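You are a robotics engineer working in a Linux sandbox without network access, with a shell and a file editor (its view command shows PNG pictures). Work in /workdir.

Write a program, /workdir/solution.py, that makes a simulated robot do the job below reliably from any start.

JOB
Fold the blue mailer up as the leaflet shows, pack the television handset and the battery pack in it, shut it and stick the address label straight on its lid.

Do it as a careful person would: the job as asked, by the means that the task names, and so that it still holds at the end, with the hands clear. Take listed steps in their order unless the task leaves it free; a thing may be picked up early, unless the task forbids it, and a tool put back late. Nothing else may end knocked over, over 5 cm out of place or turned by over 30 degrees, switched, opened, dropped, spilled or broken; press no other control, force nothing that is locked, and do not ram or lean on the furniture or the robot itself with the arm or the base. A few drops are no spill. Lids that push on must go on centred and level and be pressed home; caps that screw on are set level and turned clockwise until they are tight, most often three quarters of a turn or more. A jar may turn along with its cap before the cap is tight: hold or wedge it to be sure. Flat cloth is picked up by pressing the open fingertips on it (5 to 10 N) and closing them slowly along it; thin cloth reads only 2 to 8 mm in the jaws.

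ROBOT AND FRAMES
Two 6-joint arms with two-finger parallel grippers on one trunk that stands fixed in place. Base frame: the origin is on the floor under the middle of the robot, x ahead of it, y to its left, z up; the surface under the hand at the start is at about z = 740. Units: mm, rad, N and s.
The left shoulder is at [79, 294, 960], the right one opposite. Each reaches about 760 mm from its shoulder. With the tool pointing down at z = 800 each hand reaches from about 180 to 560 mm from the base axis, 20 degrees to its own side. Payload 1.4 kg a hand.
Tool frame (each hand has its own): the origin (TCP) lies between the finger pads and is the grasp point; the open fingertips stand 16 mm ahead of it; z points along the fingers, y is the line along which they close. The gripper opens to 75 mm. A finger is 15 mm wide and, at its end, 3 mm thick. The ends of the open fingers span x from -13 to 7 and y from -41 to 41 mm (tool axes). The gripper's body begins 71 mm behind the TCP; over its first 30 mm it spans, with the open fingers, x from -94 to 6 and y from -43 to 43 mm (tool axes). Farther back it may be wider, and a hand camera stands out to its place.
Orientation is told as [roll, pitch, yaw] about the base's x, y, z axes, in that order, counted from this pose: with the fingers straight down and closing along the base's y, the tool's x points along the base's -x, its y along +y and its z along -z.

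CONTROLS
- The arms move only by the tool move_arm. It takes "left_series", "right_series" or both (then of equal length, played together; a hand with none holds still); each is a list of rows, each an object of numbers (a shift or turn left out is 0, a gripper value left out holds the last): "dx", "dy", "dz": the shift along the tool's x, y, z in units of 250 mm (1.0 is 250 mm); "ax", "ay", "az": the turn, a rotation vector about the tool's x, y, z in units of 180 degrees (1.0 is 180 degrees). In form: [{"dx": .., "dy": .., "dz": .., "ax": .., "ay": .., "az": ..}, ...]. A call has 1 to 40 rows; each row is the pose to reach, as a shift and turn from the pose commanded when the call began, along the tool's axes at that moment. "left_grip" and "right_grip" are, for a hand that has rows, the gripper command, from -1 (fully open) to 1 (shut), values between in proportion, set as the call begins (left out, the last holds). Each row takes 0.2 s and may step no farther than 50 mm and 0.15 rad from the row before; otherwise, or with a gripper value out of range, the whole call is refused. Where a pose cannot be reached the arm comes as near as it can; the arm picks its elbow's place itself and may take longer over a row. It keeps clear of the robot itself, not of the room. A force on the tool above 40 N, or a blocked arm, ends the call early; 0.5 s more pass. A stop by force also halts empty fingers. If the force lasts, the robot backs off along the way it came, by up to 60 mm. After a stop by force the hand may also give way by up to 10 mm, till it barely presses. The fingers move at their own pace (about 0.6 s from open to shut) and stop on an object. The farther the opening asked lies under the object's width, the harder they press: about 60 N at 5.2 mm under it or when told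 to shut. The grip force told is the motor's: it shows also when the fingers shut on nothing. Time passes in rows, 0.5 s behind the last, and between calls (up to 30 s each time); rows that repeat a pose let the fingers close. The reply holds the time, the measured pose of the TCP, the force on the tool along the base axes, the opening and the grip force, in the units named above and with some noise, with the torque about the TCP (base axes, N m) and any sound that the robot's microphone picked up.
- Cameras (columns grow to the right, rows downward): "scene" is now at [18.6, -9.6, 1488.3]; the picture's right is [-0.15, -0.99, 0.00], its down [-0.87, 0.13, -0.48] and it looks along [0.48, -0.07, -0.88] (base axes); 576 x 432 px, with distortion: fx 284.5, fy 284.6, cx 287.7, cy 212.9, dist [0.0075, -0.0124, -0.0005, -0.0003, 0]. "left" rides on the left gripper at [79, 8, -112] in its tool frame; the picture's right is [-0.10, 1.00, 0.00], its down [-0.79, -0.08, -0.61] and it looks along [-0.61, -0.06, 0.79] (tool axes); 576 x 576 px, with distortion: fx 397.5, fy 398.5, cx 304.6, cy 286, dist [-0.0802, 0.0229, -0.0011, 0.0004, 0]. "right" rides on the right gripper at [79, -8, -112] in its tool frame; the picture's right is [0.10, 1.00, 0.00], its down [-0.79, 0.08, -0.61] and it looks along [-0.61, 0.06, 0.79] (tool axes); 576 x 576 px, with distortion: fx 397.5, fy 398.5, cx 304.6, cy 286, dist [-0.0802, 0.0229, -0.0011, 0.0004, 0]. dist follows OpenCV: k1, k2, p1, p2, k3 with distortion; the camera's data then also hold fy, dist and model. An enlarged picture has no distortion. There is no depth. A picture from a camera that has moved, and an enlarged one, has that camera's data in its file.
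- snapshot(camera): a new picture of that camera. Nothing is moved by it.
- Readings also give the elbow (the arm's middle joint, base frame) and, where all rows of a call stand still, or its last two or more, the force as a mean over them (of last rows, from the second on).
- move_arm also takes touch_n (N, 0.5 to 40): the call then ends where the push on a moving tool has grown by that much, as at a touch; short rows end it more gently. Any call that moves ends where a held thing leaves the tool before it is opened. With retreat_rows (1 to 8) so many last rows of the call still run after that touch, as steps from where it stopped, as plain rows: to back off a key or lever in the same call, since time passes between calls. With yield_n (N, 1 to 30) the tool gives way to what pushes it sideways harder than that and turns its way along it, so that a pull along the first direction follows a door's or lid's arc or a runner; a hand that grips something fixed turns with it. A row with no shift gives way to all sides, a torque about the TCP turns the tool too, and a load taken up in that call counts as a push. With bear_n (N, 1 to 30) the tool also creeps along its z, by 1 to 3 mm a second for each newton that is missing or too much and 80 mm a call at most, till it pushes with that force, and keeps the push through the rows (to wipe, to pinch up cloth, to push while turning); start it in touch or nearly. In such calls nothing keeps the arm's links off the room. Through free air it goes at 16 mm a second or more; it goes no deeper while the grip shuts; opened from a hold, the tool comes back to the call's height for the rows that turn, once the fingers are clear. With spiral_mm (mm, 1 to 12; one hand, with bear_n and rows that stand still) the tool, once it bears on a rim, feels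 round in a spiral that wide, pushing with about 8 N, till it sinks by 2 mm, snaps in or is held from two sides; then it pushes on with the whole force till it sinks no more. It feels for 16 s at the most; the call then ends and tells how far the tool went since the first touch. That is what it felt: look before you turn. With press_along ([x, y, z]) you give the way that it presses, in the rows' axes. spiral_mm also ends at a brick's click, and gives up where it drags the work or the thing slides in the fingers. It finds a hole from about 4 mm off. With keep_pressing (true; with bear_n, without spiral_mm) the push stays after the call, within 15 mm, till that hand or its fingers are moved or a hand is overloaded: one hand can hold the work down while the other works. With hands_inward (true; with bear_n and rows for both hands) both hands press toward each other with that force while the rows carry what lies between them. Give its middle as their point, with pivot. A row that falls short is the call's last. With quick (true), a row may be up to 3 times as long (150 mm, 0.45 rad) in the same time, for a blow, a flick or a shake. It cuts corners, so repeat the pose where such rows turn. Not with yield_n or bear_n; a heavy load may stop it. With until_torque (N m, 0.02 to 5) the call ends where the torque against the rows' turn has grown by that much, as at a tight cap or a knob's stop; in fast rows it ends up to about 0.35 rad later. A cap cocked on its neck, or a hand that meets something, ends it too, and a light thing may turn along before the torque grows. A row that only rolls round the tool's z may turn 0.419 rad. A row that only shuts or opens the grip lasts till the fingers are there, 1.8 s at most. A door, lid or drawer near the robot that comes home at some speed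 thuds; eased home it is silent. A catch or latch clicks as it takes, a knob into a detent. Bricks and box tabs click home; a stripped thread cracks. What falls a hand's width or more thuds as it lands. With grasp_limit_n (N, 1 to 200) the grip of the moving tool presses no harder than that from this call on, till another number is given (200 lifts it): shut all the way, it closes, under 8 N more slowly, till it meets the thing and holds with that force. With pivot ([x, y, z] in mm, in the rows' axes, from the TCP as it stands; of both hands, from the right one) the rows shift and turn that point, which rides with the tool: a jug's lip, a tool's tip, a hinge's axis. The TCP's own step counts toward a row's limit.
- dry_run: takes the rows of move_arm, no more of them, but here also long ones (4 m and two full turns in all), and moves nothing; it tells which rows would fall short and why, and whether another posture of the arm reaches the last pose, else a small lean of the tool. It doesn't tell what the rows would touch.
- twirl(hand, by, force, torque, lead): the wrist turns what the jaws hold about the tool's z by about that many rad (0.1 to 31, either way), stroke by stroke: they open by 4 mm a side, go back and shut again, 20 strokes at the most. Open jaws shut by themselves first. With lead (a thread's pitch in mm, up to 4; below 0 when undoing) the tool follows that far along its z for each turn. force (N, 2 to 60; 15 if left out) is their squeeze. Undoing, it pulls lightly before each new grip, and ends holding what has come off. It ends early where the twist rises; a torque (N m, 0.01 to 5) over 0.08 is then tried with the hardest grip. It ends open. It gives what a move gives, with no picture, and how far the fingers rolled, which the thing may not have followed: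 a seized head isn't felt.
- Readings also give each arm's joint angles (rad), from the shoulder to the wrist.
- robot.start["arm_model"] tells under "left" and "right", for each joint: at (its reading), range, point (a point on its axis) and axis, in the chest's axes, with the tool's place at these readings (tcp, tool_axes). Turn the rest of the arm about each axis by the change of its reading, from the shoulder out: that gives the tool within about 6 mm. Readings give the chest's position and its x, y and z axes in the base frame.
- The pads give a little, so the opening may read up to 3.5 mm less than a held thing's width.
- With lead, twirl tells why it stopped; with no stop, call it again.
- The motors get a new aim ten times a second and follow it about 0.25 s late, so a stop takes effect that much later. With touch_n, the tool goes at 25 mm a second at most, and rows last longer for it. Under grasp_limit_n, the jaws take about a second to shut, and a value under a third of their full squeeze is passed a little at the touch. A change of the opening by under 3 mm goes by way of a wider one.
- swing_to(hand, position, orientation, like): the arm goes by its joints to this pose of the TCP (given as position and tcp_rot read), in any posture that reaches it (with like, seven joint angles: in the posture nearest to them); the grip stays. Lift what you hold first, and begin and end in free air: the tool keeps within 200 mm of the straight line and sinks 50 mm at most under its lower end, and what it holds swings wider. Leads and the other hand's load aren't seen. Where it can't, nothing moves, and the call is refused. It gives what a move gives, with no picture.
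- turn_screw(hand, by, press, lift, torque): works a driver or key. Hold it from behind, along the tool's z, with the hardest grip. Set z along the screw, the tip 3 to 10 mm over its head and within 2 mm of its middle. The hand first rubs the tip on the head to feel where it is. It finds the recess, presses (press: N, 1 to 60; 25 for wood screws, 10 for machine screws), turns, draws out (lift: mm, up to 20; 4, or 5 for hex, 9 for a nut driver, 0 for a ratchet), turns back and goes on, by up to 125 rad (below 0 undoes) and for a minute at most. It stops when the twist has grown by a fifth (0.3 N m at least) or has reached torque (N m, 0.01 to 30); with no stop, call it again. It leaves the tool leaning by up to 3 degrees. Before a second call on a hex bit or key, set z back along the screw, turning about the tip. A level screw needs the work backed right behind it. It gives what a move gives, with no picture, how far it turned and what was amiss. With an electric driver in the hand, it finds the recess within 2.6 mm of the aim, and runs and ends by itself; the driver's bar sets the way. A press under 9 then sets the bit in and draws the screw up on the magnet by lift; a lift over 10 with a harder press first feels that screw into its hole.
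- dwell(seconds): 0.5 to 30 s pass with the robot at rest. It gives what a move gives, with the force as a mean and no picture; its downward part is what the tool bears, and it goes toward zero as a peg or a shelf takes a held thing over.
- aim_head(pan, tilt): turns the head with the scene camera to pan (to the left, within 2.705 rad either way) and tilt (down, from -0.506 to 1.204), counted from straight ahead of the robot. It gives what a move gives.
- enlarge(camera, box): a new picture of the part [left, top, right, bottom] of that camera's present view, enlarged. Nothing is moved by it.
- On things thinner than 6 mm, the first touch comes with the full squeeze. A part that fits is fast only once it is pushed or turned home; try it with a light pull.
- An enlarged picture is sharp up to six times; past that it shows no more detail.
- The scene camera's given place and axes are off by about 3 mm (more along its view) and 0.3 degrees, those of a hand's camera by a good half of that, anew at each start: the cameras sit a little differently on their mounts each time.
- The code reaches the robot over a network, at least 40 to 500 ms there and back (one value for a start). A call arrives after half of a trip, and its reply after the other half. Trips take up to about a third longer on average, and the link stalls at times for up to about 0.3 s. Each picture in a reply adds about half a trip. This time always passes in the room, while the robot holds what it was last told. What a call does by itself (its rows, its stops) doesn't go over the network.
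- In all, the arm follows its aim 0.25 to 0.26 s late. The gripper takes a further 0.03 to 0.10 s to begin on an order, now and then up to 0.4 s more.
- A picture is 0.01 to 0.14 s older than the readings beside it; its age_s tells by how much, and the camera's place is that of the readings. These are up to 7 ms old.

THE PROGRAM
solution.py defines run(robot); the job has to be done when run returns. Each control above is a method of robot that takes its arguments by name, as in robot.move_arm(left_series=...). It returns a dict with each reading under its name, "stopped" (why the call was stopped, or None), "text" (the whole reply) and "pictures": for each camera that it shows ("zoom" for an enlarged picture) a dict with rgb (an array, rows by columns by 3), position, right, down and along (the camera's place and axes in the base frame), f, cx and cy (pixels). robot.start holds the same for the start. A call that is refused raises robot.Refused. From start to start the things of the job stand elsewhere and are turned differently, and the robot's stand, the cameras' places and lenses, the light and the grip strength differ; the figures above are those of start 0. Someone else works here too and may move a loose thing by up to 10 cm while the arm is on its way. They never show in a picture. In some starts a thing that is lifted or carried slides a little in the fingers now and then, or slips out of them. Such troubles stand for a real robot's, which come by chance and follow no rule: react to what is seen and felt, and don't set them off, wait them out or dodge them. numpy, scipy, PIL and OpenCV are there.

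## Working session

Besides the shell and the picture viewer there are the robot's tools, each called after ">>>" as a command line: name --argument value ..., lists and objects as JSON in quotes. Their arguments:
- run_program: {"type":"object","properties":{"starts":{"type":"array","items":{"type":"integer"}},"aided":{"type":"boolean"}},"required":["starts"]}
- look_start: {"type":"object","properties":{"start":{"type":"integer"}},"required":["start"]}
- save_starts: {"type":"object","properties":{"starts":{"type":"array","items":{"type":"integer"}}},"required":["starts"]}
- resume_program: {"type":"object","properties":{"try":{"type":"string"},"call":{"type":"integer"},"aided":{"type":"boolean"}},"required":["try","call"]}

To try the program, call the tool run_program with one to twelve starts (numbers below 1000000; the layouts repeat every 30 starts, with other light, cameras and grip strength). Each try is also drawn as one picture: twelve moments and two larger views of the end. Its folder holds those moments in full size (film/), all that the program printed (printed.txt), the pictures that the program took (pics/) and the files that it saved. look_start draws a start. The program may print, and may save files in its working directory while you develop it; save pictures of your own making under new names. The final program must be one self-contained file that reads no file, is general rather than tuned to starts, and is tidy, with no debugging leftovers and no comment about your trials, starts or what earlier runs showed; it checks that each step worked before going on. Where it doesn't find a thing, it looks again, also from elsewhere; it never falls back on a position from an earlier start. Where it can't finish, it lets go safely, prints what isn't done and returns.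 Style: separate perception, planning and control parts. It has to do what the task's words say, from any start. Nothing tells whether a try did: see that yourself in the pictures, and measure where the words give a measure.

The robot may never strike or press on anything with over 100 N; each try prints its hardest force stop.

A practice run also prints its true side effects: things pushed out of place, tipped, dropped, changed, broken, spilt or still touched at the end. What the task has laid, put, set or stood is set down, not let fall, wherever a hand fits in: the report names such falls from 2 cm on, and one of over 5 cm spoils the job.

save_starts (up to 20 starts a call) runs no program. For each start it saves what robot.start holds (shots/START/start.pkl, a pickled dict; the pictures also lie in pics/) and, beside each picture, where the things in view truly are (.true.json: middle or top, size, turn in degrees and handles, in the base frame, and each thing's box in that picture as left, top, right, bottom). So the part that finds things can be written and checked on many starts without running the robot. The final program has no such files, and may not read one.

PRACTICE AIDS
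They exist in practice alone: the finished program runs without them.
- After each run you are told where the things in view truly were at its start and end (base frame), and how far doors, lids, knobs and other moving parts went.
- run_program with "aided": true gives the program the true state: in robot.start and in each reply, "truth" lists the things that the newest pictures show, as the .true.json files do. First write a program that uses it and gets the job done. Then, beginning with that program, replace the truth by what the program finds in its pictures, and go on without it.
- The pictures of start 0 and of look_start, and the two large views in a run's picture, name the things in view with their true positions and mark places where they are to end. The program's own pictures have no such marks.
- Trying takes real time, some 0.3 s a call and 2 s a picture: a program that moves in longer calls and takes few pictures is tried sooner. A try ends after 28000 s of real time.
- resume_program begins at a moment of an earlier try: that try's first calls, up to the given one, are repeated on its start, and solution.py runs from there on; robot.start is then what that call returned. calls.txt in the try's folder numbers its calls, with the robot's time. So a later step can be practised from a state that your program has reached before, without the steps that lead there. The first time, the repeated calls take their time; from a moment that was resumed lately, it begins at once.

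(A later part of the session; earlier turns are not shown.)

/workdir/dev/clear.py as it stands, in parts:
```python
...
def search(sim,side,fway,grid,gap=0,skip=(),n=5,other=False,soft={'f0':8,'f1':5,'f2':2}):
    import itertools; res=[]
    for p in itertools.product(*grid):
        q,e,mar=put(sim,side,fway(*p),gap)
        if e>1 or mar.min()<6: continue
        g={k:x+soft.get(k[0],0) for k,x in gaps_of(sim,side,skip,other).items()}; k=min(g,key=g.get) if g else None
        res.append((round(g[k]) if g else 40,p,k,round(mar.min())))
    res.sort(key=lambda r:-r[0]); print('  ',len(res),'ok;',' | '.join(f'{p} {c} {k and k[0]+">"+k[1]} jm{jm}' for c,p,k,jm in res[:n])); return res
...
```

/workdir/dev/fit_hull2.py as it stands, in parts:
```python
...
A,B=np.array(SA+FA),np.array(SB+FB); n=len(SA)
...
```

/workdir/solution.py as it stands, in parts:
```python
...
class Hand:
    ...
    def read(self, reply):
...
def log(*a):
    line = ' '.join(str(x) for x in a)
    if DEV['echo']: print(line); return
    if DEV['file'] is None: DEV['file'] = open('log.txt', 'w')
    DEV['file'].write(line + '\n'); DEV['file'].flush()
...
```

```bash
cd /workdir; sed -n 98,186p runs/092_start81/log.txt | cut -c1-190
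```

```text
--- raise the right wall (call 273)
[277] pry<raise_side_wall t=711 |r[225  -3  -2] P[-8.7  0.4 -3.3] g0 |l[-46  -7   3] P[  6.1   0.7 -16.9] g0 box(412,80,-90,t0) Rfe=89 Rbe=89
[278] pry<raise_side_wall t=717 |r[197  -1  62] P[-2.4  0.2 -0.4] g0 |l[-47  -7   3] P[  2.7   0.7 -16.9] g0 Ro=9 Rt=17 Ri=34
[279] insist<push_side_wall t=721 |r[168  -1  10] P[-5.9  0.1 -2.3] g0 Ro=8 Rt=15 Ri=41
[280] insist<push_side_wall t=726 |r[71 -1 76] P[-3.5  0.3 -3.2] g0 box(412,81,-89,t0) Rfe=105 Rbe=105 Ro=92 Rt=23 Ri=51
[281] insist<push_side_wall t=728 |r[66  1 65] P[-2.1  0.3 -4.7] g0 B=81 Rfe=104 Rbe=104 Rt=44 Ri=52
[282] insist<push_side_wall t=730 |r[67 -1 56] P[ -3.7   0.5 -19.2] g0 box(412,80,-89,t0) F=81 B=80 Rfe=93 Rbe=94 Rw=22 Ro=91 Rt=65 Ri=34
[283] insist<push_side_wall t=736 |r[69  0 51] P[ -3.    0.2 -17.5] g0 F=82 Rfe=89 Rbe=92 Ro=89 Rt=75 Ri=37
[284] iron_ridge<raise_side_wall t=738 |r[147   2  83] P[-1.4  0.2 -0.2] g0 Rbe=89 Ro=51 Rt=41 Ri=26
## (410,66,-92) 1.00 L=-37 T=4 Ro=50 Ri=69(t41) Rw=29
=== checkpoint 290 at call 290
--- lock the right wall (call 290)
[293] insist<push_side_wall t=762 |r[76  2 64] P[-2.   0.2 -0.5] g62 Rfe=90 Rbe=90 Rw=28 Ro=90 Rt=44 Ri=27
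[294] insist<push_side_wall t=764 |r[74  2 54] P[-1.7 -0.3 -1.4] g56 Rfe=92 Rbe=91 Ro=91 Rt=56 Ri=34
[295] insist<push_side_wall t=766 |r[75  2 46] P[-0.7 -0.3 -1.8] g50 B=81 Rfe=91 Ro=90 Rt=63 Ri=47
[296] insist<push_side_wall t=767 |r[77  2 39] P[-0.2  0.1 -2.5] g45 Rbe=92 Rt=72 Ri=51
[297] insist<push_side_wall t=769 |r[84  2 31] P[-0.7  0.1 -2.9] g32 B=82 Rfe=90 Rt=77 Ri=68
[298] insist<push_side_wall t=771 |r[93  3 25] P[-0.3 -0.4 -1.8] g20 Rfe=89 Rbe=89 Ro=89 Rt=76 Ri=90
[299] insist<lock_tabs t=773 |r[95  3 26] P[ 0.1 -1.2  1.3] g12 Rfe=90 Rbe=90 Ro=90 Rt=69 Ri=107
[300] insist<lock_tabs t=776 |r[96  2 26] P[-0.1 -1.3  2.9] g9 Rt=68 Ri=112
[301] insist<lock_tabs t=777 |r[94  2 28] P[ 0.2 -1.1  2.5] g17 Rfe=89 Rbe=89 Ro=89 Rt=67 Ri=104
[302] insist<lock_tabs t=778 Ri=102
[303] insist<lock_tabs t=781 |r[95  2 28] P[ 0.1 -1.   0.7] g11 Rfe=90 Rbe=90 Ro=90 Rt=68 Ri=108
[304] insist<lock_tabs t=783 |r[96  1 26] P[-0.  -0.9 -3.3] g9 Rt=69 Ri=111
[305] insist<lock_tabs t=787 |r[97  0 15] P[ -0.5  -0.1 -17.2] g9 Rt=71 Ri=109
[306] insist<lock_tabs t=789 |r[96  2 19] P[-0.5 -0.5 -1.7] g9 Rt=72 Ri=108
[307] insist<lock_tabs t=790 |r[95  2 19] P[-0.3 -0.4 -1.7] g17 Rfe=89 Rbe=89 Rt=68 Ri=105
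[308] insist<lock_tabs t=792 |r[93  2 26] P[ 0.2 -0.6  0.7] g17 Ro=89 Rt=66 Ri=103
[309] insist<lock_tabs t=794 |r[95  2 27] P[-0.2 -0.5  0.1] g12 Rfe=90 Rbe=90 Ro=90 Rt=68 Ri=108
[310] insist<lock_tabs t=796 |r[96  1 26] P[-0.3 -0.3 -4. ] g9 Ri=112
   NEAR {'arms': (7, 15, '4[-118,-8,-197]>2[-173,-79,-72]')}
[311] insist<lock_tabs t=800 |r[97 -2 20] P[ -0.8   0.6 -22.5] g9 box(412,80,-90,t0) Rt=69 Ri=111
[312] insist<lock_tabs t=802 |r[96  1 25] P[-1.1  0.5 -5. ] g9 box(412,80,-89,t0)
[313] insist<lock_tabs t=804 |r[93  2 25] P[-0.5  0.4 -4.3] g17 Rfe=89 Rbe=89 Ro=89 Rt=66 Ri=103
[314] insist<lock_tabs t=805 |r[93  2 28] P[ 0.3 -0.6  0.3] g17
[315] insist<lock_tabs t=808 |r[95  2 30] P[-0.3 -0.5 -0.7] g12 box(412,80,-90,t0) Rfe=90 Rbe=90 Ro=90 Rt=67 Ri=108
[316] insist<lock_tabs t=810 |r[96  2 28] P[-0.5 -0.4 -4.6] g9 Rt=68 Ri=112
   NEAR {'arms': (6, 6, '4[-118,-8,-197]>2[-173,-79,-72]')}
[317] insist<lock_tabs t=814 |r[97 -1  9] P[  0.   -0.7 -20.6] g9 Rt=73 Ri=107
[318] insist<lock_tabs t=816 |r[97  2 14] P[-0.3 -0.9  0.2] g9 Rt=74 Ri=106
[319] insist<lock_tabs t=818 |r[99 -2 14] P[-0.5 -0.4 -0.2] g17 Rt=72
[320] insist<lock_tabs t=820 |r[98 -2 27] P[-0.4 -0.5  0.4] g17 Ri=107
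[321] insist<lock_tabs t=821 |r[96 -1 28] P[-0.2 -0.4 -0. ] g12 Rt=71 Ri=108
[322] insist<lock_tabs t=824 |r[97 -2 27] P[-0.3 -0.2 -4.1] g9 Rt=72
   NEAR {'arms': (-1, 14, '4[-118,0,-165]>2[-173,-79,-72]')}
[323] insist<lock_tabs t=828 |r[99 -7 16] P[ -0.6   0.5 -27.5] g9
   NEAR {'arms': (6, 0, '4[-118,-8,-197]>2[-173,-79,-72]')}
[324] insist<lock_tabs t=830 |r[97 -1 26] P[-1.2  0.8 -5.5] g9 box(412,80,-89,t0)
[325] insist<lock_tabs t=831 |r[94  0 26] P[-0.8  0.6 -5.1] g17 Rfe=89 Rbe=89 Ro=89 Rt=66 Ri=103
[326] insist<lock_tabs t=833 |r[94  1 29] P[-0.1 -0.2 -0.6] g17 Rt=65
## (410,66,-91) 1.00 T=-0 Ro=51 Ri=108(t43) Rw=24
=== checkpoint 333 at call 333
--- lock the right wall (call 333)
[336] insist<push_side_wall t=859 |r[76  0 64] P[-1.3  0.  -0.3] g62 Rfe=90 Rbe=90 Rw=24 Ro=90 Rt=43 Ri=66
[337] insist<push_side_wall t=861 |r[75  0 52] P[-1.2 -0.5 -0.2] g56 Rfe=89 Rbe=89 Ro=88
[338] insist<push_side_wall t=862 |r[78 -1 43] P[-0.5 -0.5 -0.2] g50 B=81 Ro=86 Rt=48 Ri=72
[339] insist<push_side_wall t=864 |r[81 -1 36] P[-0.1 -0.  -1.3] g45 B=82 Rfe=88 Rbe=88 Ro=85 Rt=52 Ri=81
[340] insist<push_side_wall t=866 |r[85 -1 26] P[ 0.   0.1 -1.4] g34 Rfe=89 Rbe=89 Ro=88 Rt=58 Ri=91
[341] insist<push_side_wall t=868 |r[93  0 20] P[ 0.3 -0.6  0.3] g20 Ro=89 Rt=65 Ri=102
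[342] insist<lock_tabs t=870 |r[96 -1 22] P[ 0.4 -1.   2.8] g11 Rfe=90 Rbe=90 Ro=90 Rt=66 Ri=111
[343] insist<lock_tabs t=872 |r[96 -1 23] P[ 0.3 -1.   4.3] g8 Ri=114
[344] insist<lock_tabs t=873 |r[96 -1 23] P[ 0.4 -1.   4.4] g17 Rfe=89 Rbe=89 Rt=65 Ri=108
[345] insist<lock_tabs t=875 |r[94 -1 25] P[ 0.6 -1.   2.1] g17 Ro=89 Rt=64 Ri=106
[346] insist<lock_tabs t=881 |r[96 -1 25] P[ 0.4 -1.   2. ] g12 Rfe=90 Rbe=90 Ro=90 Rt=66 Ri=110
[347] insist<lock_tabs t=883 |r[97 -2 24] P[ 0.3 -0.9 -2. ] g9 Rt=67 Ri=113
[348] insist<lock_tabs t=888 |r[97 -3 19] P[ -0.6   0.4 -18.9] g9
[349] insist<lock_tabs t=889 |r[96 -2 23] P[-0.7  0.3 -3.7] g9
[350] insist<lock_tabs t=890 |r[93  0 23] P[-0.3  0.1 -3.3] g17 Rfe=89 Rbe=89 Ro=89 Rt=65 Ri=105
[351] insist<lock_tabs t=892 |r[94  0 28] P[ 0.2 -0.5  0.3] g17 Rt=63
[352] insist<lock_tabs t=894 |r[96  0 29] P[-0.2 -0.4 -0.1] g10 Rfe=90 Rbe=90 Ro=90 Rt=66 Ri=112
[353] insist<lock_tabs t=896 Ri=113
[354] insist<lock_tabs t=900 |r[97 -2  4] P[  0.5  -1.1 -15.2] g9 Rt=72 Ri=108
[355] insist<lock_tabs t=902 |r[96 -1  9] P[ 0.4 -1.2  2.8] g9 Rt=73
[356] insist<lock_tabs t=903 |r[99 -5  9] P[-0.1 -0.5  2.2] g17 Rt=71
[357] insist<lock_tabs t=905 |r[97 -2 27] P[-0.4 -0.1 -0.1] g17
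[358] insist<lock_tabs t=906 |r[97 -2 27] P[-0.3 -0.1 -0.1] g11
[359] insist<lock_tabs t=909 |r[97 -2 27] P[-0.2 -0.2 -4. ] g9 Ri=109
[360] insist<lock_tabs t=913 |r[98 -4 11] P[  0.   -0.3 -21.5] g9 Rt=74 Ri=106
[361] insist<lock_tabs t=915 |r[97 -2 16] P[-0.1 -0.4 -0.4] g9 Rt=75 Ri=105
[362] insist<lock_tabs t=916 |r[97 -1 16] P[-0.1 -0.5 -0.2] g17 Rt=73 Ri=106
[363] insist<lock_tabs t=918 |r[96 -2 27] P[-0.5  0.  -0.2] g17
[364] insist<lock_tabs t=920 |r[96 -1 28] P[-0.4 -0.  -0.6] g11
[365] insist<lock_tabs t=922 |r[97 -1 27] P[-0.4 -0.1 -4.3] g9 Ri=107
   NEAR {'arms': (0, 14, '4[-118,0,-165]>2[-173,-79,-72]')}
[366] insist<lock_tabs t=926 |r[99 -7 15] P[ -0.5   0.4 -27.1] g9
[367] insist<lock_tabs t=928 |r[96 -2 26] P[-1.   0.8 -5.4] g9
[368] insist<lock_tabs t=930 |r[94  0 22] P[-0.1 -0.1 -2.7] g17 Rfe=89 Rbe=89 Ro=89 Rt=66 Ri=104
[369] insist<lock_tabs t=931 |r[94  1 27] P[ 0.4 -0.6  0.8] g17 box(413,80,-89,t0) Rt=64 Ri=105
## (410,66,-91) 1.00 Ro=51 Ri=110(t43) Rw=19
```

```bash
cd /workdir; for s in 50 58 54; do echo == $s; awk '/--- lock the right wall/{c++} /--- raise the left wall/{exit} c>=1' runs/092_start$s/log.txt | grep -v "lock_tabs" | cut -c1-170 | head -42; done; grep -h "calibration" runs/092_start{81,50,58,54}/log.txt | cut -c1-130
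```

```text
== 50
--- lock the right wall (call 303)
[306] insist<push_side_wall t=769 |r[76  3 65] P[-1.5 -0.3 -0.5] g61 B=81 Rbe=90 Ro=90 Rt=56 Ri=11
[307] insist<push_side_wall t=770 |r[74  3 57] P[-2.4 -0.2 -2.6] g56 B=82 Rfe=93 Rbe=92 Ro=91 Rt=70 Ri=15
[308] insist<push_side_wall t=772 |r[76  3 50] P[-1.3 -0.4 -3.1] g50 Rfe=91 Rbe=93 Ro=90 Rt=79 Ri=24
[309] insist<push_side_wall t=774 |r[79  3 44] P[-0.6  0.  -4.3] g45 B=83 Rfe=90 Rt=87 Ri=29
[310] insist<push_side_wall t=775 |r[82  4 40] P[-0.9  0.7 -7.1] g34 |l[-46  -2   4] P[  0.7   0.3 -17. ] g0
      > stopped in row 4 (right hand): the held thing left the tool; the commanded pose is now the measured one B=84 Rbe=91 Rt=91 Ri=42
[311] insist<push_side_wall t=777 |r[82  3 34] P[-0.  -0.2 -3.6] g34 |l[-47  -3   0] P[  0.2   0.2 -14. ] g0 Ri=46
[312] insist<push_side_wall t=779 |r[92  4 30] P[-0.4 -0.5 -3.5] g20 Rbe=90 Ro=89 Rt=93 Ri=69
   NEAR {'arms': (1, 15, '4[-118,-8,-197]>2[-173,-79,-72]')}
      > stopped in row 4 (right hand): the held thing left the tool; the commanded pose is now the measured one Ro=90 Rt=71 Ri=104
   NEAR {'arms': (-5, 3, '4[-118,0,-165]>2[-173,-79,-72]')}
   NEAR {'arms': (-6, 0, '4[-118,0,-165]>2[-173,-79,-72]')}
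   NEAR {'arms': (-6, 3, '4[-118,0,-165]>2[-173,-79,-72]')}
   NEAR {'arms': (-6, 1, '4[-118,0,-165]>2[-173,-79,-72]')}
   NEAR {'arms': (-10, 1, '4[-118,-8,-197]>2[-173,-79,-72]')}
   NEAR {'arms': (-6, 1, '4[-118,0,-165]>2[-173,-79,-72]')}
[345] settle<withdraw t=847 box(419,69,-92,t0) Ro=52 Rt=50 Ri=64
[346] settle<withdraw t=848
## (404,70,-92) 0.98 Ro=50 Ri=112(t50)
=== checkpoint 350 at call 350
--- lock the right wall (call 350)
[353] insist<push_side_wall t=865 |r[76  2 63] P[-1.5 -0.2 -0.3] g62 B=81 Rfe=90 Rbe=90 Ro=90
[354] insist<push_side_wall t=867 |r[75  2 54] P[-1.9 -0.2 -0.9] g56
[355] insist<push_side_wall t=868 |r[79  1 43] P[-1.  -0.6 -1.5] g50 Rbe=88 Ro=84 Rt=54 Ri=66
[356] insist<push_side_wall t=870 |r[82  1 37] P[-0.1 -0.5 -1.1] g45 Ro=85 Rt=56 Ri=74
[357] insist<push_side_wall t=872 |r[86  1 26] P[-0.3 -0.1 -1.7] g34 Rbe=89 Ro=88 Rt=66 Ri=82
[358] insist<push_side_wall t=873 |r[94  2 23] P[ 0.1 -0.6 -1. ] g20 F=83 B=82 Rfe=89 Ro=89 Rt=71 Ri=96
      > stopped in row 3 (right hand): the held thing left the tool; the commanded pose is now the measured one Ro=90 Rt=69 Ri=105
   NEAR {'arms': (-10, 2, '4[-118,-8,-197]>2[-173,-79,-72]')}
   NEAR {'arms': (-6, 1, '4[-118,-8,-197]>2[-173,-79,-72]')}
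   NEAR {'arms': (-5, 3, '4[-118,0,-165]>2[-173,-79,-72]')}
      > heard: click, click box(418,69,-92,t0) B=83 Rt=80 Ri=100 Lfe=88
   NEAR {'arms': (-6, 0, '4[-118,0,-165]>2[-173,-79,-72]')}
[379] settle<withdraw t=915 |r[232 -29 130] P[-0.3 -0.3 -0. ] g0 box(419,69,-92,t0) Rw=26
[380] settle<withdraw t=916 |l[-207  -46  132] P[ 0.2  0.2 -0.4] g0
## (402,68,-92) 0.98 Ro=90 Ri=179(t79) Rbe=96
=== checkpoint 384 at call 384
== 58
--- lock the right wall (call 342)
[345] insist<push_side_wall t=873 |r[75  4 65] P[-2.   0.2 -0.6] g62 |l[-46  -8   2] P[  1.8   1.  -14.7] g0 Rfe=90 Rbe=90 Rw=21 Ro=90 Rt=49 Ri=18
[346] insist<push_side_wall t=874 |r[73  4 56] P[-1.7 -0.4 -1.2] g56 F=82 Rfe=92 Rbe=93 Ro=91 Rt=59 Ri=27
[347] insist<push_side_wall t=876 |r[74  4 48] P[-1.1 -0.2 -2.1] g50 Rfe=93 Rbe=94 Rt=70 Ri=35
[348] insist<push_side_wall t=878 |r[77  4 42] P[-0.5 -0.  -3.1] g45 B=81 Rfe=92 Rbe=95 Rt=76 Ri=41
[349] insist<push_side_wall t=879 |r[84  3 32] P[-1.1  0.3 -3.8] g34 Rfe=89 Rbe=89 Ro=88 Rt=79 Ri=63
[350] insist<push_side_wall t=881 |r[92  4 26] P[-0.8 -0.3 -2.3] g20 B=82 Ro=89 Rt=78 Ri=87
      > stopped in row 4 (right hand): the held thing left the tool; the commanded pose is now the measured one Rt=68 Ri=104
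   NEAR {'arms': (-9, 11, '4[-118,0,-165]>2[-173,-79,-72]')}
   NEAR {'arms': (-2, 1, '4[-118,-8,-197]>2[-173,-79,-72]')}
   NEAR {'arms': (-9, 5, '4[-118,0,-165]>2[-173,-79,-72]')}
   NEAR {'arms': (-6, 1, '4[-118,-8,-197]>2[-173,-79,-72]')}
   NEAR {'arms': (-6, 3, '4[-118,0,-165]>2[-173,-79,-72]')}
   NEAR {'arms': (-7, 0, '4[-118,0,-165]>2[-173,-79,-72]')}
   NEAR {'arms': (-9, 3, '4[-118,0,-165]>2[-173,-79,-72]')}
   NEAR {'arms': (-6, 1, '4[-118,0,-165]>2[-173,-79,-72]')}
[383] settle<withdraw t=952 box(409,77,-89,t0) Rfe=88 Rw=20 Ro=52 Rt=44 Ri=67
[384] settle<withdraw t=954 |r[232 -30 130] P[-0.2  0.6  0.2] g0 |l[-210  -46  133] P[ 1.6  0.9 -2.1] g0
## (410,68,-91) 0.99 Ro=51 Ri=110(t44)
=== checkpoint 388 at call 388
--- lock the right wall (call 388)
[391] insist<push_side_wall t=971 |r[76  2 63] P[-1.1 -0.2 -0. ] g62 Rfe=89 Rbe=89 Ro=90
[392] insist<push_side_wall t=972 |r[74  2 53] P[-1.7 -0.1 -0.7] g56 Ro=89
[393] insist<push_side_wall t=974 |r[78  1 44] P[-1.  -0.3 -0.7] g50 Ro=85 Rt=47 Ri=71
[394] insist<push_side_wall t=976 |r[82  0 39] P[-0.6 -0.  -2.3] g45 Rbe=88 Rt=51 Ri=78
[395] insist<push_side_wall t=977 |r[85  1 29] P[-0.7  0.3 -2.8] g34 Rbe=89 Ro=88 Rt=58 Ri=88
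[396] insist<push_side_wall t=979 |r[92  1 22] P[-0.2 -0.3 -1. ] g20 B=82 Ro=89 Rt=64 Ri=102
   NEAR {'arms': (6, 15, '4[-118,-8,-197]>2[-173,-79,-72]')}
   NEAR {'arms': (5, 6, '4[-118,-8,-197]>2[-173,-79,-72]')}
   NEAR {'arms': (-1, 15, '4[-118,0,-165]>2[-173,-79,-72]')}
      > heard: click, click F=83 B=83 Rt=80 Ri=101
   NEAR {'arms': (5, 0, '4[-118,-8,-197]>2[-173,-79,-72]')}
## (410,68,-91) 0.99 Ro=88 Ri=179(t78) Rfe=81!89 Rbe=95
=== checkpoint 431 at call 431
== 54
--- lock the right wall (call 309)
[312] insist<push_side_wall t=820 |r[75  3 65] P[-2.1  0.1 -1.3] g62 Ro=89 Rt=53 Ri=14
[313] insist<push_side_wall t=821 |r[73  4 56] P[-2.6  0.1 -3.3] g56 Rfe=92 Rbe=91 Ro=91 Rt=64 Ri=21
[314] insist<push_side_wall t=823 |r[74  4 49] P[-1.4  0.1 -3.7] g50 B=82 Rfe=91 Ro=90 Rt=70 Ri=33
[315] insist<push_side_wall t=824 |r[78  4 42] P[-0.4 -0.1 -3.4] g46 box(414,60,-91,t0) Rfe=90 Rbe=90 Rt=79 Ri=40
[316] insist<push_side_wall t=827 |r[82  3 31] P[-0.4  0.2 -3.4] g34 B=83 Rt=85 Ri=56
[317] insist<push_side_wall t=828 |r[91  5 28] P[-0.6 -0.2 -3.1] g20 F=84 B=84 Rt=87 Ri=76
      > stopped in row 4 (right hand): the held thing left the tool; the commanded pose is now the measured one B=83 Rfe=89 Rbe=89 Ro=89 Rt=70 Ri=101
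   NEAR {'arms': (1, 5, '4[-118,0,-165]>2[-173,-79,-72]')}
   NEAR {'arms': (2, 0, '4[-118,0,-165]>2[-173,-79,-72]')}
   NEAR {'arms': (3, 3, '4[-118,0,-165]>2[-173,-79,-72]')}
      > heard: click, click Rt=80 Ri=100
   NEAR {'arms': (1, 0, '4[-118,0,-165]>2[-173,-79,-72]')}
[338] settle<withdraw t=873 Rw=17
[339] settle<withdraw t=874
## (407,64,-92) 1.00 Ro=90 Ri=180(t79) Rw=20 Rfe=81!89
=== checkpoint 343 at call 343
calibration {0: 1, 1: 3, -1: 3} [ 0.2  1.1 -0.6  3.5  3.9 -0.6  1.1 -1.   1.5 -3.3 -1.1  1.1] [ 1.9 -0.1  1.6 -0.4  3.3  4.   0.2 
calibration {0: 1, 1: 4, -1: 4} [-0.9  0.8 -0.   3.4  4.1 -0.4  2.  -0.5  1.2 -3.6 -1.   0.9] [ 1.9  0.2  1.6 -0.4  5.7  8.3  0.8 
calibration {0: 1, 1: 3, -1: 3} [-0.2  0.8  0.4  3.1 -0.2 -1.   1.   0.6  0.   2.9  1.7 -1.8] [-0.3  2.6 -1.  -0.7  0.  -0.   0.5 
calibration {0: 1, 1: 4, -1: 4} [-0.6  0.7  0.5  3.2 -0.1 -1.1  1.   0.2  0.6  2.2  1.5 -2. ] [-0.2  3.3 -1.  -0.4  0.6  1.   1.1 
calibration {0: 1, 1: 3, -1: 3} [-0.3  0.7  0.1  0.3  1.  -1.5  0.9 -0.6  0.7 -3.2 -0.1  1.3] [ 0.5 -0.8  2.5  0.4  1.2  1.9 -0.2 
calibration {0: 1, 1: 4, -1: 4} [-1.1  0.6  0.2  0.5  1.1 -1.5  1.6 -0.2  0.5 -3.4  0.   1.3] [ 0.9 -0.9  2.5  0.4  2.7  4.5  0.4 
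calibration {0: 1, 1: 3, -1: 3} [ 0.7 -0.4  1.1 -2.   0.9  2.3  0.3  0.3  0.7  0.   3.  -0.6] [-0.4  0.1  1.8 -0.4 -0.1 -1.8  0.8 
calibration {0: 1, 1: 4, -1: 4} [ 1.  -0.   0.8 -1.9  1.1  2.4  0.4 -0.   0.8  0.2  3.  -0.1] [-0.6  0.3  1.8 -0.4 -0.5 -3.1  0.5 
```

```bash
cd /workdir; cp bak/final_089.py solution.py; cat > /tmp/t1.py <<'E'
import re,glob
for f in sorted(glob.glob('/workdir/runs/08[3-8]_*/log.txt')+glob.glob('/workdir/runs/092*/log.txt')):
    txt=open(f).read(); A={}
    for m in re.finditer(r'--- (lock|press) the (right|left) wall.*?\n(.*?)\n(## [^\n]*)',txt,re.S):
        S=m[2][0].upper(); s=m[2][0]; o=[]; w=None; big=False
        body=m[3].replace('\n      >',' >')
        for l in body.split('\n'):
            if l.startswith('   NEAR'): continue
            for k,v in re.findall(r'\b([RL][ti])=(-?\d+)',l): A[k]=int(v)
            p=re.search(r'\|'+s+r'\[\s*(-?\d+)\s+(-?\d+)\s+(-?\d+)\] P\[\s*(\S+)\s+(\S+)\s+(\S+?)\s*\] g(\d+)',l)
            n=l.count('click')
            if m[1]=='press':
                if n or p and float(p[6])<-8: o.append(f"P{p and round(-float(p[6]))}t{A.get(S+'t')}"+'C'*n)
                continue
            if 'lock_tabs' not in l: continue
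            if p and float(p[6])<-9: o.append(f"{-float(p[6]):.0f}N w{p[3]} t{A.get(S+'t')}"+' C'*n); big=True
            elif n: o.append('C'*n)
            elif p and int(p[7])>15 and big: o[-1]+=f" s{A.get(S+'t',0)+A.get(S+'i',0)}"; big=False
        ok=re.search(S+r'o=(\d+)',m[4])
        if len(o)>1 or m[1]=='press' or 'C' not in ''.join(o): print(f[14:25],m[1],s,' | '.join(o),'=>',ok and ok[1])
        else: print(f[14:25],s,o[0],end=' ;; ')
E
python3 /tmp/t1.py | sed 's/08[0-9]_start//g' | cut -c1-260 | tail -70
```

```text
33 l 15N w20 t80 C C s179 ;; 34 lock r 17N w29 t77 s167 | 19N w24 t69 s169 | 25N w22 t69 s167 => 52
34 lock r 12N w17 t73 s179 | 18N w21 t80 | CC s179 => 93
34 lock l 19N w26 t70 s178 | 19N w20 t80 C C s180 => 90
35 lock r 16N w27 t72 s169 | 19N w23 t70 s171 | 24N w22 t69 s170 => 53
35 lock r 13N w20 t70 s178 | 18N w21 t76 s180 | 23N w18 t75 s179 => 90
35 press r P13t80CC => 90
35 lock l 18N w26 t73 s170 | 27N w21 t70 s179 => 53
35 lock l 22N w22 t70 s178 | 27N w19 t70 s178 => 52
35 l 20N w21 t80 C C s179 ;; 37 lock r 15N w25 t74 s169 | 18N w20 t80 C C s179 => 90
37 l 12N w15 t82 C C s179 ;; 39 lock r 17N w30 t74 s165 | 19N w23 t80 C C s180 => 90
39 lock l 17N w25 t71 s170 | 20N w23 t70 s178 | 26N w21 t70 s179 => 90
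39 press l P14t69 => 52
39 l 14N w18 t80 C C s180 ;; 40 lock r 12N w19 t78 s179 | 17N w19 t80 C C s179 => 89
40 l 10N w13 t81 C C s179 ;; 41 lock r 15N w24 t70 s167 | 16N w16 t75 s179 | 23N w17 t75 s179 => 90
41 press r P12t80CC => 89
41 l 13N w11 t81 C C s179 ;; 43 lock r 12N w16 t76 s180 | 14N w14 t80 C C s179 => 88
43 lock l 18N w24 t70 s178 | 20N w20 t80 C C s180 => 90
44 lock r 16N w27 t75 s166 | 20N w25 t70 s170 | 25N w23 t69 s171 => 52
44 lock r 13N w19 t71 s179 | 18N w20 t75 s179 | 22N w17 t79 s179 => 88
44 press r P13t80CC => 88
44 lock l 17N w24 t71 s169 | 20N w23 t69 s172 | 25N w20 t70 s178 => 50
44 lock l 15N w20 t77 s179 | 19N w20 t80 C C s180 => 90
47 lock r 16N w28 t70 s166 | 21N w30 t69 s166 | 25N w24 t70 s166 => 51
47 lock r 14N w21 t72 s180 | 18N w21 t75 s179 | 24N w19 t80 C C s179 => 89
47 l CC ;; 31 r 13N w7 t82 C C s179 ;; 31 l 14N w9 t81 C C s179 ;; 32 lock r 19N w20 t72 s172 | 23N w22 t80 | CC s179 => 89
32 lock l 24N w24 t71 s179 | 12N w1 t84 C C s179 => 91
36 lock r 21N w26 t74 s168 | 22N w20 t72 s171 | 18N w3 t80 C C s180 => 89
36 lock l 19N w17 t72 s171 | 20N w13 t71 s178 | 30N w22 t71 | 10N w29 t71 | 10N w30 t73 | 33N w22 t75 | 10N w29 t76 | 11N w30 t76 => 88
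36 press l P12t81CC => 90
38 lock r 18N w19 t72 s171 | 20N w13 t80 C C s179 => 90
38 lock l 26N w26 t68 | 10N w30 t68 s170 | 28N w24 t70 | 10N w29 t70 s170 | 31N w23 t69 | 10N w28 t69 s171 | 34N w24 t70 | 10N w29 t70 s170 => 51
38 l 12N w7 t83 C C s180 ;; 39 lock r 22N w26 t73 s179 | 14N w1 t83 C C s179 => 90
39 l 12N w5 t84 C C s179 ;; 42 lock r 20N w22 t72 s171 | 25N w26 t68 s174 | 27N w23 t70 s168 | 30N w22 t72 s179 => 52
42 lock r 22N w24 t69 s170 | 25N w26 t71 s179 | 28N w23 t71 s178 | 30N w22 t70 s169 => 52
42 lock r 22N w27 t70 s168 | 14N w2 t81 C C s179 => 90
42 l 13N w7 t82 C C s179 ;; 44 r 15N w10 t80 C C s179 ;; 44 l 13N w7 t82 C C s180 ;; 45 r 14N w9 t81 C C s179 ;; 45 l 13N w7 t83 C C s179 ;; 46 lock r 22N w25 t71 s178 | 25N w25 t71 s179 | 18N w1 t78 s179 | 29N w20 t79 s179 => 90
46 press r P14t80CC => 90
46 l 11N w4 t82 C C s179 ;; 48 r 17N w14 t80 C C s179 ;; 48 l 17N w14 t81 C C s180 ;; 49 lock r 22N w26 t67 s168 | 25N w25 t70 s168 | 27N w22 t70 s168 | 31N w24 t70 s167 => 51
49 lock r 11N w1 t76 s180 | 14N w1 t81 C C s180 => 90
49 lock l 26N w26 t69 | 10N w29 t69 | 10N w30 t69 s168 | 11N w0 t82 C C s180 => 90
19 r 12N w1 t80 C C s179 ;; 19 l 9N w1 t82 C C s179 ;; 35 lock r 12N w3 t76 s179 | 20N w14 t78 s179 | 20N w8 t80 C C s179 => 98
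35 l 11N w5 t84 C C s179 ;; 45 lock r 19N w20 t73 s173 | 13N w-1 t74 s179 | 21N w11 t80 C C s179 => 90
45 lock l 25N w26 t71 s179 | 13N w2 t83 C C s179 => 90
46 lock r 22N w25 t73 s179 | 26N w27 t76 s179 | 27N w22 t77 s179 | 29N w19 t79 s179 => 90
46 press r P13t80CC => 91
46 l 24N w24 t80 C C s179 ;; 60 r 14N w10 t81 C C s180 ;; 60 lock l 10N w2 t74 s179 | 28N w25 t76 | 11N w30 t76 s179 | 31N w24 t77 | 11N w30 t78 s179 | 33N w23 t80 C C | 10N w30 t80 s179 => 90
67 lock r 18N w18 t73 s173 | 15N w1 t77 => 90
67 press r P12t80CC => 90
67 lock l 24N w25 t70 s178 | 13N w3 t82 C C s179 => 91
68 lock r 20N w22 t76 s180 | 23N w22 t80 C C s179 => 90
68 l 18N w14 t80 C C s180 ;; 70 lock r 22N w25 t70 s169 | 25N w24 t69 s170 | 22N w13 t80 C C s179 => 90
70 l 14N w8 t82 C C s179 ;; 71 r 17N w15 t80 C C s179 ;; 71 lock l 25N w25 t72 s169 | 13N w3 t84 C C s179 => 90
73 r 12N w4 t81 C C s179 ;; 73 l 13N w9 t83 C C s179 ;; 77 lock r 13N w6 t75 s179 | 23N w21 t80 C C s179 => 89
77 l 15N w10 t81 C C s179 ;; 93 lock r 22N w28 t72 s179 | 14N w1 t82 C C s180 => 88
93 lock l 24N w25 t70 | 9N w29 t69 s178 | 14N w5 t82 C C s179 => 90
092_start50 lock r 20N w24 t74 s165 | 23N w22 t69 s168 | 26N w23 t70 s179 | 28N w19 t69 s168 => 50
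092_start50 lock r 20N w21 t70 s178 | 18N w10 t80 C C s179 => 90
092_start50 l 13N w8 t83 C C s180 ;; 092_start53 lock r 11N w-1 t70 s172 | 22N w18 t73 s180 | 26N w20 t74 s179 | 29N w20 t75 s179 => 89
092_start53 press r P12t80 | P20t81CC => 89
092_start53 l 9N w1 t81 C C s179 ;; 092_start54 lock r 11N w0 t78 s179 | 17N w8 t80 C C s179 => 90
092_start54 l 11N w5 t82 C C s180 ;; 092_start58 lock r 13N w5 t72 s178 | 24N w21 t69 s169 | 28N w22 t68 s167 | 30N w22 t69 s166 => 51
092_start58 lock r 12N w4 t72 s179 | 24N w24 t69 s170 | 16N w-1 t75 s179 | 22N w4 t80 C C s179 => 88
092_start58 l 9N w1 t82 C C s180 ;; 092_start80 lock r 11N w0 t77 s179 | 20N w13 t80 C C s180 => 90
092_start80 l 10N w2 t82 C C s179 ;; 092_start81 lock r 17N w15 t71 s173 | 22N w20 t69 s169 | 21N w9 t73 s178 | 28N w16 t72 s169 => 51
092_start81 lock r 19N w19 t67 s170 | 15N w4 t72 s179 | 22N w11 t74 s179 | 27N w15 t73 s170 => 51
092_start81 lock r 16N w12 t69 s175 | 20N w15 t71 s172 | 21N w10 t73 s179 | 28N w17 t72 s169 => 50
092_start81 lock r 20N w21 t66 s169 | 21N w16 t69 s169 | 21N w11 t72 s172 | 26N w14 t67 s170 => 50
092_start81 lock r 19N w19 t65 s172 | 21N w17 t68 s172 | 21N w10 t70 s174 | 26N w15 t68 s170 => 50
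092_start83 lock r 22N w25 t71 s178 | 14N w1 t80 | CC s179 => 90
092_start83 lock l 10N w1 t79 s179 | 26N w24 t80 C C s179 => 90
```

```bash
cd /workdir; grep -n "_table_colour" -n src/*.py; sed -n '/def _table_colour/,/^    def /p' src/b_perception.py; cat src/i_run.py
```

```text
src/b_perception.py:26:        table = self._table_colour(layers)
src/b_perception.py:31:    def _table_colour(self, layers):
    def _table_colour(self, layers):
        """The colour that the greener of the plain pixels on the table top have."""
        x, y = np.mgrid[270:640:4.0, -560:460:4.0]
        seen = self.sample(layers, self.project(np.stack([x, y, x * 0 + TABLE], -1))).reshape(-1, 3)
        plain = seen[(np.abs(seen[:, 0]) < 0.3) & (seen[:, 2] > 150) & (seen[:, 1] > 0.05)]
        if len(plain) < 30:
            return vec(0, 0.14, np.percentile(layers[..., 2], 80))
        return np.median(plain[plain[:, 1] >= np.percentile(plain[:, 1], 25)], 0)

    def moved(self, change):

    # ---- choosing the next step from what is seen ----

    def lies_at(self, goal, within, turned):
        place = self.mailer.place
        return place.distance(goal) < within and abs(wrap(place.yaw - goal.yaw)) < turned

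    def at(self, goal, slide, step, within=14.0, holder=None):
        """A step, or first the slide that brings the mailer to where the step is done."""
        name = "slide the mailer to " + step.name
        eased = self.attempts[name]
        if self.holder == holder and self.lies_at(goal, within + 3 * eased, within / 3 + eased):
            return step
        return Step(name, partial(slide, goal))

    def falls_short(self, crease, least, step):
        """Whether a crease needs a step; with each attempt a little less will do."""
        return self.mailer.angles[crease] < least - 3 * self.attempts[step.name]

    def next_fold(self):
        """The next step toward the open tray; None once that stands."""
        angles = self.mailer.angles
        if angles["back"] < 35:
            wing = Step("raise a wing", self.open_wing, {("wing", RIGHT): 28})
            lid = Step("raise the lid", self.raise_lid, {"back": 45, "lid": 0, ("wing", RIGHT): 28})
            return self.at(on_table(FLAT_PLACES, self.edge), self.shift_to, wing if angles["wing", RIGHT] < 17 else lid)
        if self.locked or max(angles["outer", side] for side in SIDES) > 20:
            return self.next_side_wall()
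        return self.next_wall() or self.at(WORK_PLACE, self.shift_to, self.next_ear() or self.next_side_wall())

    def next_wall(self):
        angles = self.mailer.angles
        back = Step("fold the back wall", self.fold_back_wall, {"back": 82, "lid": -33, ("wing", RIGHT): 22}
                    | {("back ear", side): -12 for side in SIDES})
        front = Step("fold the front wall", self.fold_front_wall, {"front": 82})
        for wall, step in (("back", back), ("front", front)):
            untouched = max(angles[wall + " ear", side] for side in SIDES) < 25
            if untouched and self.falls_short(wall, 77, step):
                return self.at(on_table(WALL_PLACES, self.edge), self.shift_to, step)
        return None

    def next_ear(self):
        angles = self.mailer.angles
        for side in (LEFT, RIGHT):
            name = HAND_NAME[side]
            nudge = Step(f"free the {name} back ear", partial(self.nudge_back_ear, side), {("back ear", side): 38})
            if self.falls_short(("back ear", side), 24, nudge):
                return nudge
            walls = [wall for wall in ("front", "back") if angles[wall + " ear", side] < 72]
            if walls:
                return Step(f"fold the {name} ears", partial(self.fold_ears, side, walls),
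                            {(wall + " ear", side): 89 for wall in walls})
        return None

    def next_side_wall(self):
        for side in (side for side in SIDES if side not in self.locked):
            name, outer, top, inner = HAND_NAME[side], ("outer", side), ("top", side), ("inner", side)
            angles, rolled = self.mailer.angles, {outer: 90, top: 90, inner: 90}
            step = Step(f"press the {name} wall home", partial(self.press_side_wall, side), rolled)
            stands = angles[outer] > 80 and angles[top] + angles[inner] > 160
            if self.body.clicks >= TABS or stands and self.attempts[step.name] > 2:
                self.locked.add(side)
                self.body.clicks = 0
                continue
            if angles[outer] <= 33 or angles[top] + angles[inner] <= 38:
                step = Step(f"raise the {name} wall", partial(self.raise_side_wall, side),
                            {outer: 52, top: 33, inner: 33})
            elif not stands:
                step = Step(f"lock the {name} wall", partial(self.lock_side_wall, side), rolled)
            return self.at(WORK_PLACE, self.bring_tray, step, 16) if self.locked else step
        return None

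    def next_packing(self):
        for thing in (HANDSET, BATTERY):
            if thing not in self.packed:
                return self.at(WORK_PLACE, self.bring_tray,
                               Step(f"pack the {thing.name}", partial(self.fetch, thing)), 21)
        return None

    def fetch(self, thing):
        """Pack a thing, or first lay it where the hand can get at it."""
        place = self.locate(thing)
        across, pitch = PACKING[thing][:2]
        if self.choose_grasp(place, partial(grasps, across, (pitch,))):
            return self.pack(thing, place)
        if not self.choose_grasp(place, partial(grasps, WIDTHS[thing], PITCHES)):
            self.bring_tray(WING_PLACES[LEFT])
        self.stow(thing, place)

    def next_shutting(self):
        """The next step toward the shut lid; None once it is shut."""
        angles = self.mailer.angles
        slope = angles["back"] + angles["lid"]
        if slope > 176.5:
            return None
        if slope < 100:
            jobs = [("flap", 52, RIGHT, LID_PLACES, Step("fold the tuck flap", self.fold_flap, {"flap": 63}))]
            for side in SIDES:
                wing, name = ("wing", side), HAND_NAME[side]
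                jobs += [(wing, 45, side, WING_PLACES,
                          Step(f"turn the {name} wing", partial(self.fold_wing, side), {wing: 58})),
                         (wing, 85, side, LID_PLACES,
                          Step(f"crease the {name} wing", partial(self.flatten_wing, side), {wing: 92}))]
            for crease, least, side, places, step in jobs:
                if self.falls_short(crease, least, step):
                    return self.at(places[side], partial(self.bring_tray, holder=-side), step, 17, -side)
        crease = Step("crease the lid", self.crease_lid, {"lid": 48})
        firmness = 1.1 + 0.15 * min(self.attempts["tuck the lid in"], 2)
        tuck = Step("tuck the lid in", partial(self.tuck_flap, firmness), {"lid": 90, "flap": 88})
        if slope > 160:
            return Step("press the lid home", self.press_lid, {"lid": 90})
        if slope < 100:
            return self.at(SHUT_PLACE, self.bring_tray, crease, 18)
        return self.at(SHUT_PLACE, self.drag_tray, crease if slope < 122 else tuck, 33)

    def next_labelling(self):
        if self.label is not None:
            rub = Step("rub the label down", self.rub_label)
            return None if self.rubbed or self.attempts[rub.name] > 2 else rub
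        if self.pinched:
            return Step("lay the label", self.lay_label)
        if LABEL not in self.things:
            return Step("find the label", partial(self.locate, LABEL))
        grasp, place = self.choose_label_grasp(self.things[LABEL])
        return self.at(place, self.turn_box, Step("stick the label on", partial(self.stick_label, grasp)), 20)

    def take_stock(self, picture):
        """Note what is in the open tray, or where the label is on the shut lid."""
        place, angles = self.mailer.place, self.mailer.angles
        slope = angles["back"] + angles["lid"]
        if len(self.locked) == len(SIDES) and slope < 100:
            self.packed = {thing for thing in PACKING if share_inside(picture, place, thing) > 0.2}
            log("   inside", np.round([share_inside(picture, place, t) * 100 for t in PACKING]))  # DEV
        if slope > 165:
            self.label = label_on_lid(picture, place, LABEL_SPOT[2] + 2)
            log("   label", self.label)  # DEV

    def work_through(self, choose):
        """Do the steps that are chosen, looking after each, until none is left."""
        self.attempts.clear()
        while step := choose():
            self.attempts[step.name] += 1
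            if self.attempts[step.name] > MOST_ATTEMPTS:
                raise Setback(f"the attempts to {step.name} failed")
            log(f"--- {step.name} (call {DEV['n']})")  # DEV
            try:
                step.act()
            except Setback as setback:
                print(f"Trying to {step.name}: {setback}.")
                log("!!! setback", setback)  # DEV
                self.recover()
            self.take_stock(self.persist(partial(self.look, step.expected)))
            DEV.get("after", lambda *_: 0)(self, step)  # DEV

    def recover(self):
        """Put down what is carried, let go of the card and draw both hands back."""
        self.holder = None
        if self.carried and self.hands[LEFT].gap > 30:
            with suppress(Setback):
                self.lay_aside(self.hands[LEFT].point() + 10 * UP)
        self.carried = None
        for side, hand in self.hands.items():
            with suppress(Setback):
                unloaded = Way(hand.point(), hand.pose()[1], rows=3)
                gap = 0 if side == RIGHT and self.pinched else min(hand.gap + 14, OPEN)
                self.body.insist({side: [unloaded]}, {side: gap}, grasp_limit_n=200)
            with suppress(Setback):
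                if hand.point()[2] < TABLE + 120:
                    back = off_trunk(hand.way.moved(-45 * hand.way.axes @ UP))
                    self.body.insist({side: [back, off_trunk(self.overhead(side, back, 130))]}, step=20, free=True)

    def persist(self, act):
        """Try something until it works."""
        for attempts_left in reversed(range(MOST_ATTEMPTS)):
            try:
                return act()
            except Setback as setback:
                log("!!! setback", setback)  # DEV
                self.recover()
                if not attempts_left:
                    raise
                print(f"Trying again: {setback}.")

    def survey(self, stations):
        self.find_blank()
        self.calibrate(stations(self.mailer.place))

    def clear_table(self):
        for thing in (HANDSET, BATTERY):
            self.locate(thing)
        for thing in (HANDSET, BATTERY):
            if in_the_way(thing, self.things[thing]):
                self.stow(thing, self.things[thing])

    def prepare(self):
        """Calibrate the hands, clear the table and bring the blank to where it is folded."""
        self.body.call("aim_head", pan=0.0, tilt=1.07)
        self.persist(partial(self.survey, first_stations))
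        self.persist(self.clear_table)
        self.persist(partial(self.square_up, on_table(FLAT_PLACES, self.edge)))
        self.persist(partial(self.survey, working_stations))


def run(robot):
    job = Job(robot)
    stages = {"fold the tray": job.next_fold, "pack it": job.next_packing,
              "shut it": job.next_shutting, "label it": job.next_labelling}
    undone = list(stages)
    try:
        job.prepare()
        for name, choose in stages.items():
            job.work_through(choose)
            undone.remove(name)
        print(f"Done; the label is {abs(job.label.yaw):.0f} degrees off straight.")
    except Setback as setback:
        print(f"Giving up, as {setback}. Not done: {', '.join(undone)}.")
        job.recover()
    with suppress(Setback):
        job.park()
```

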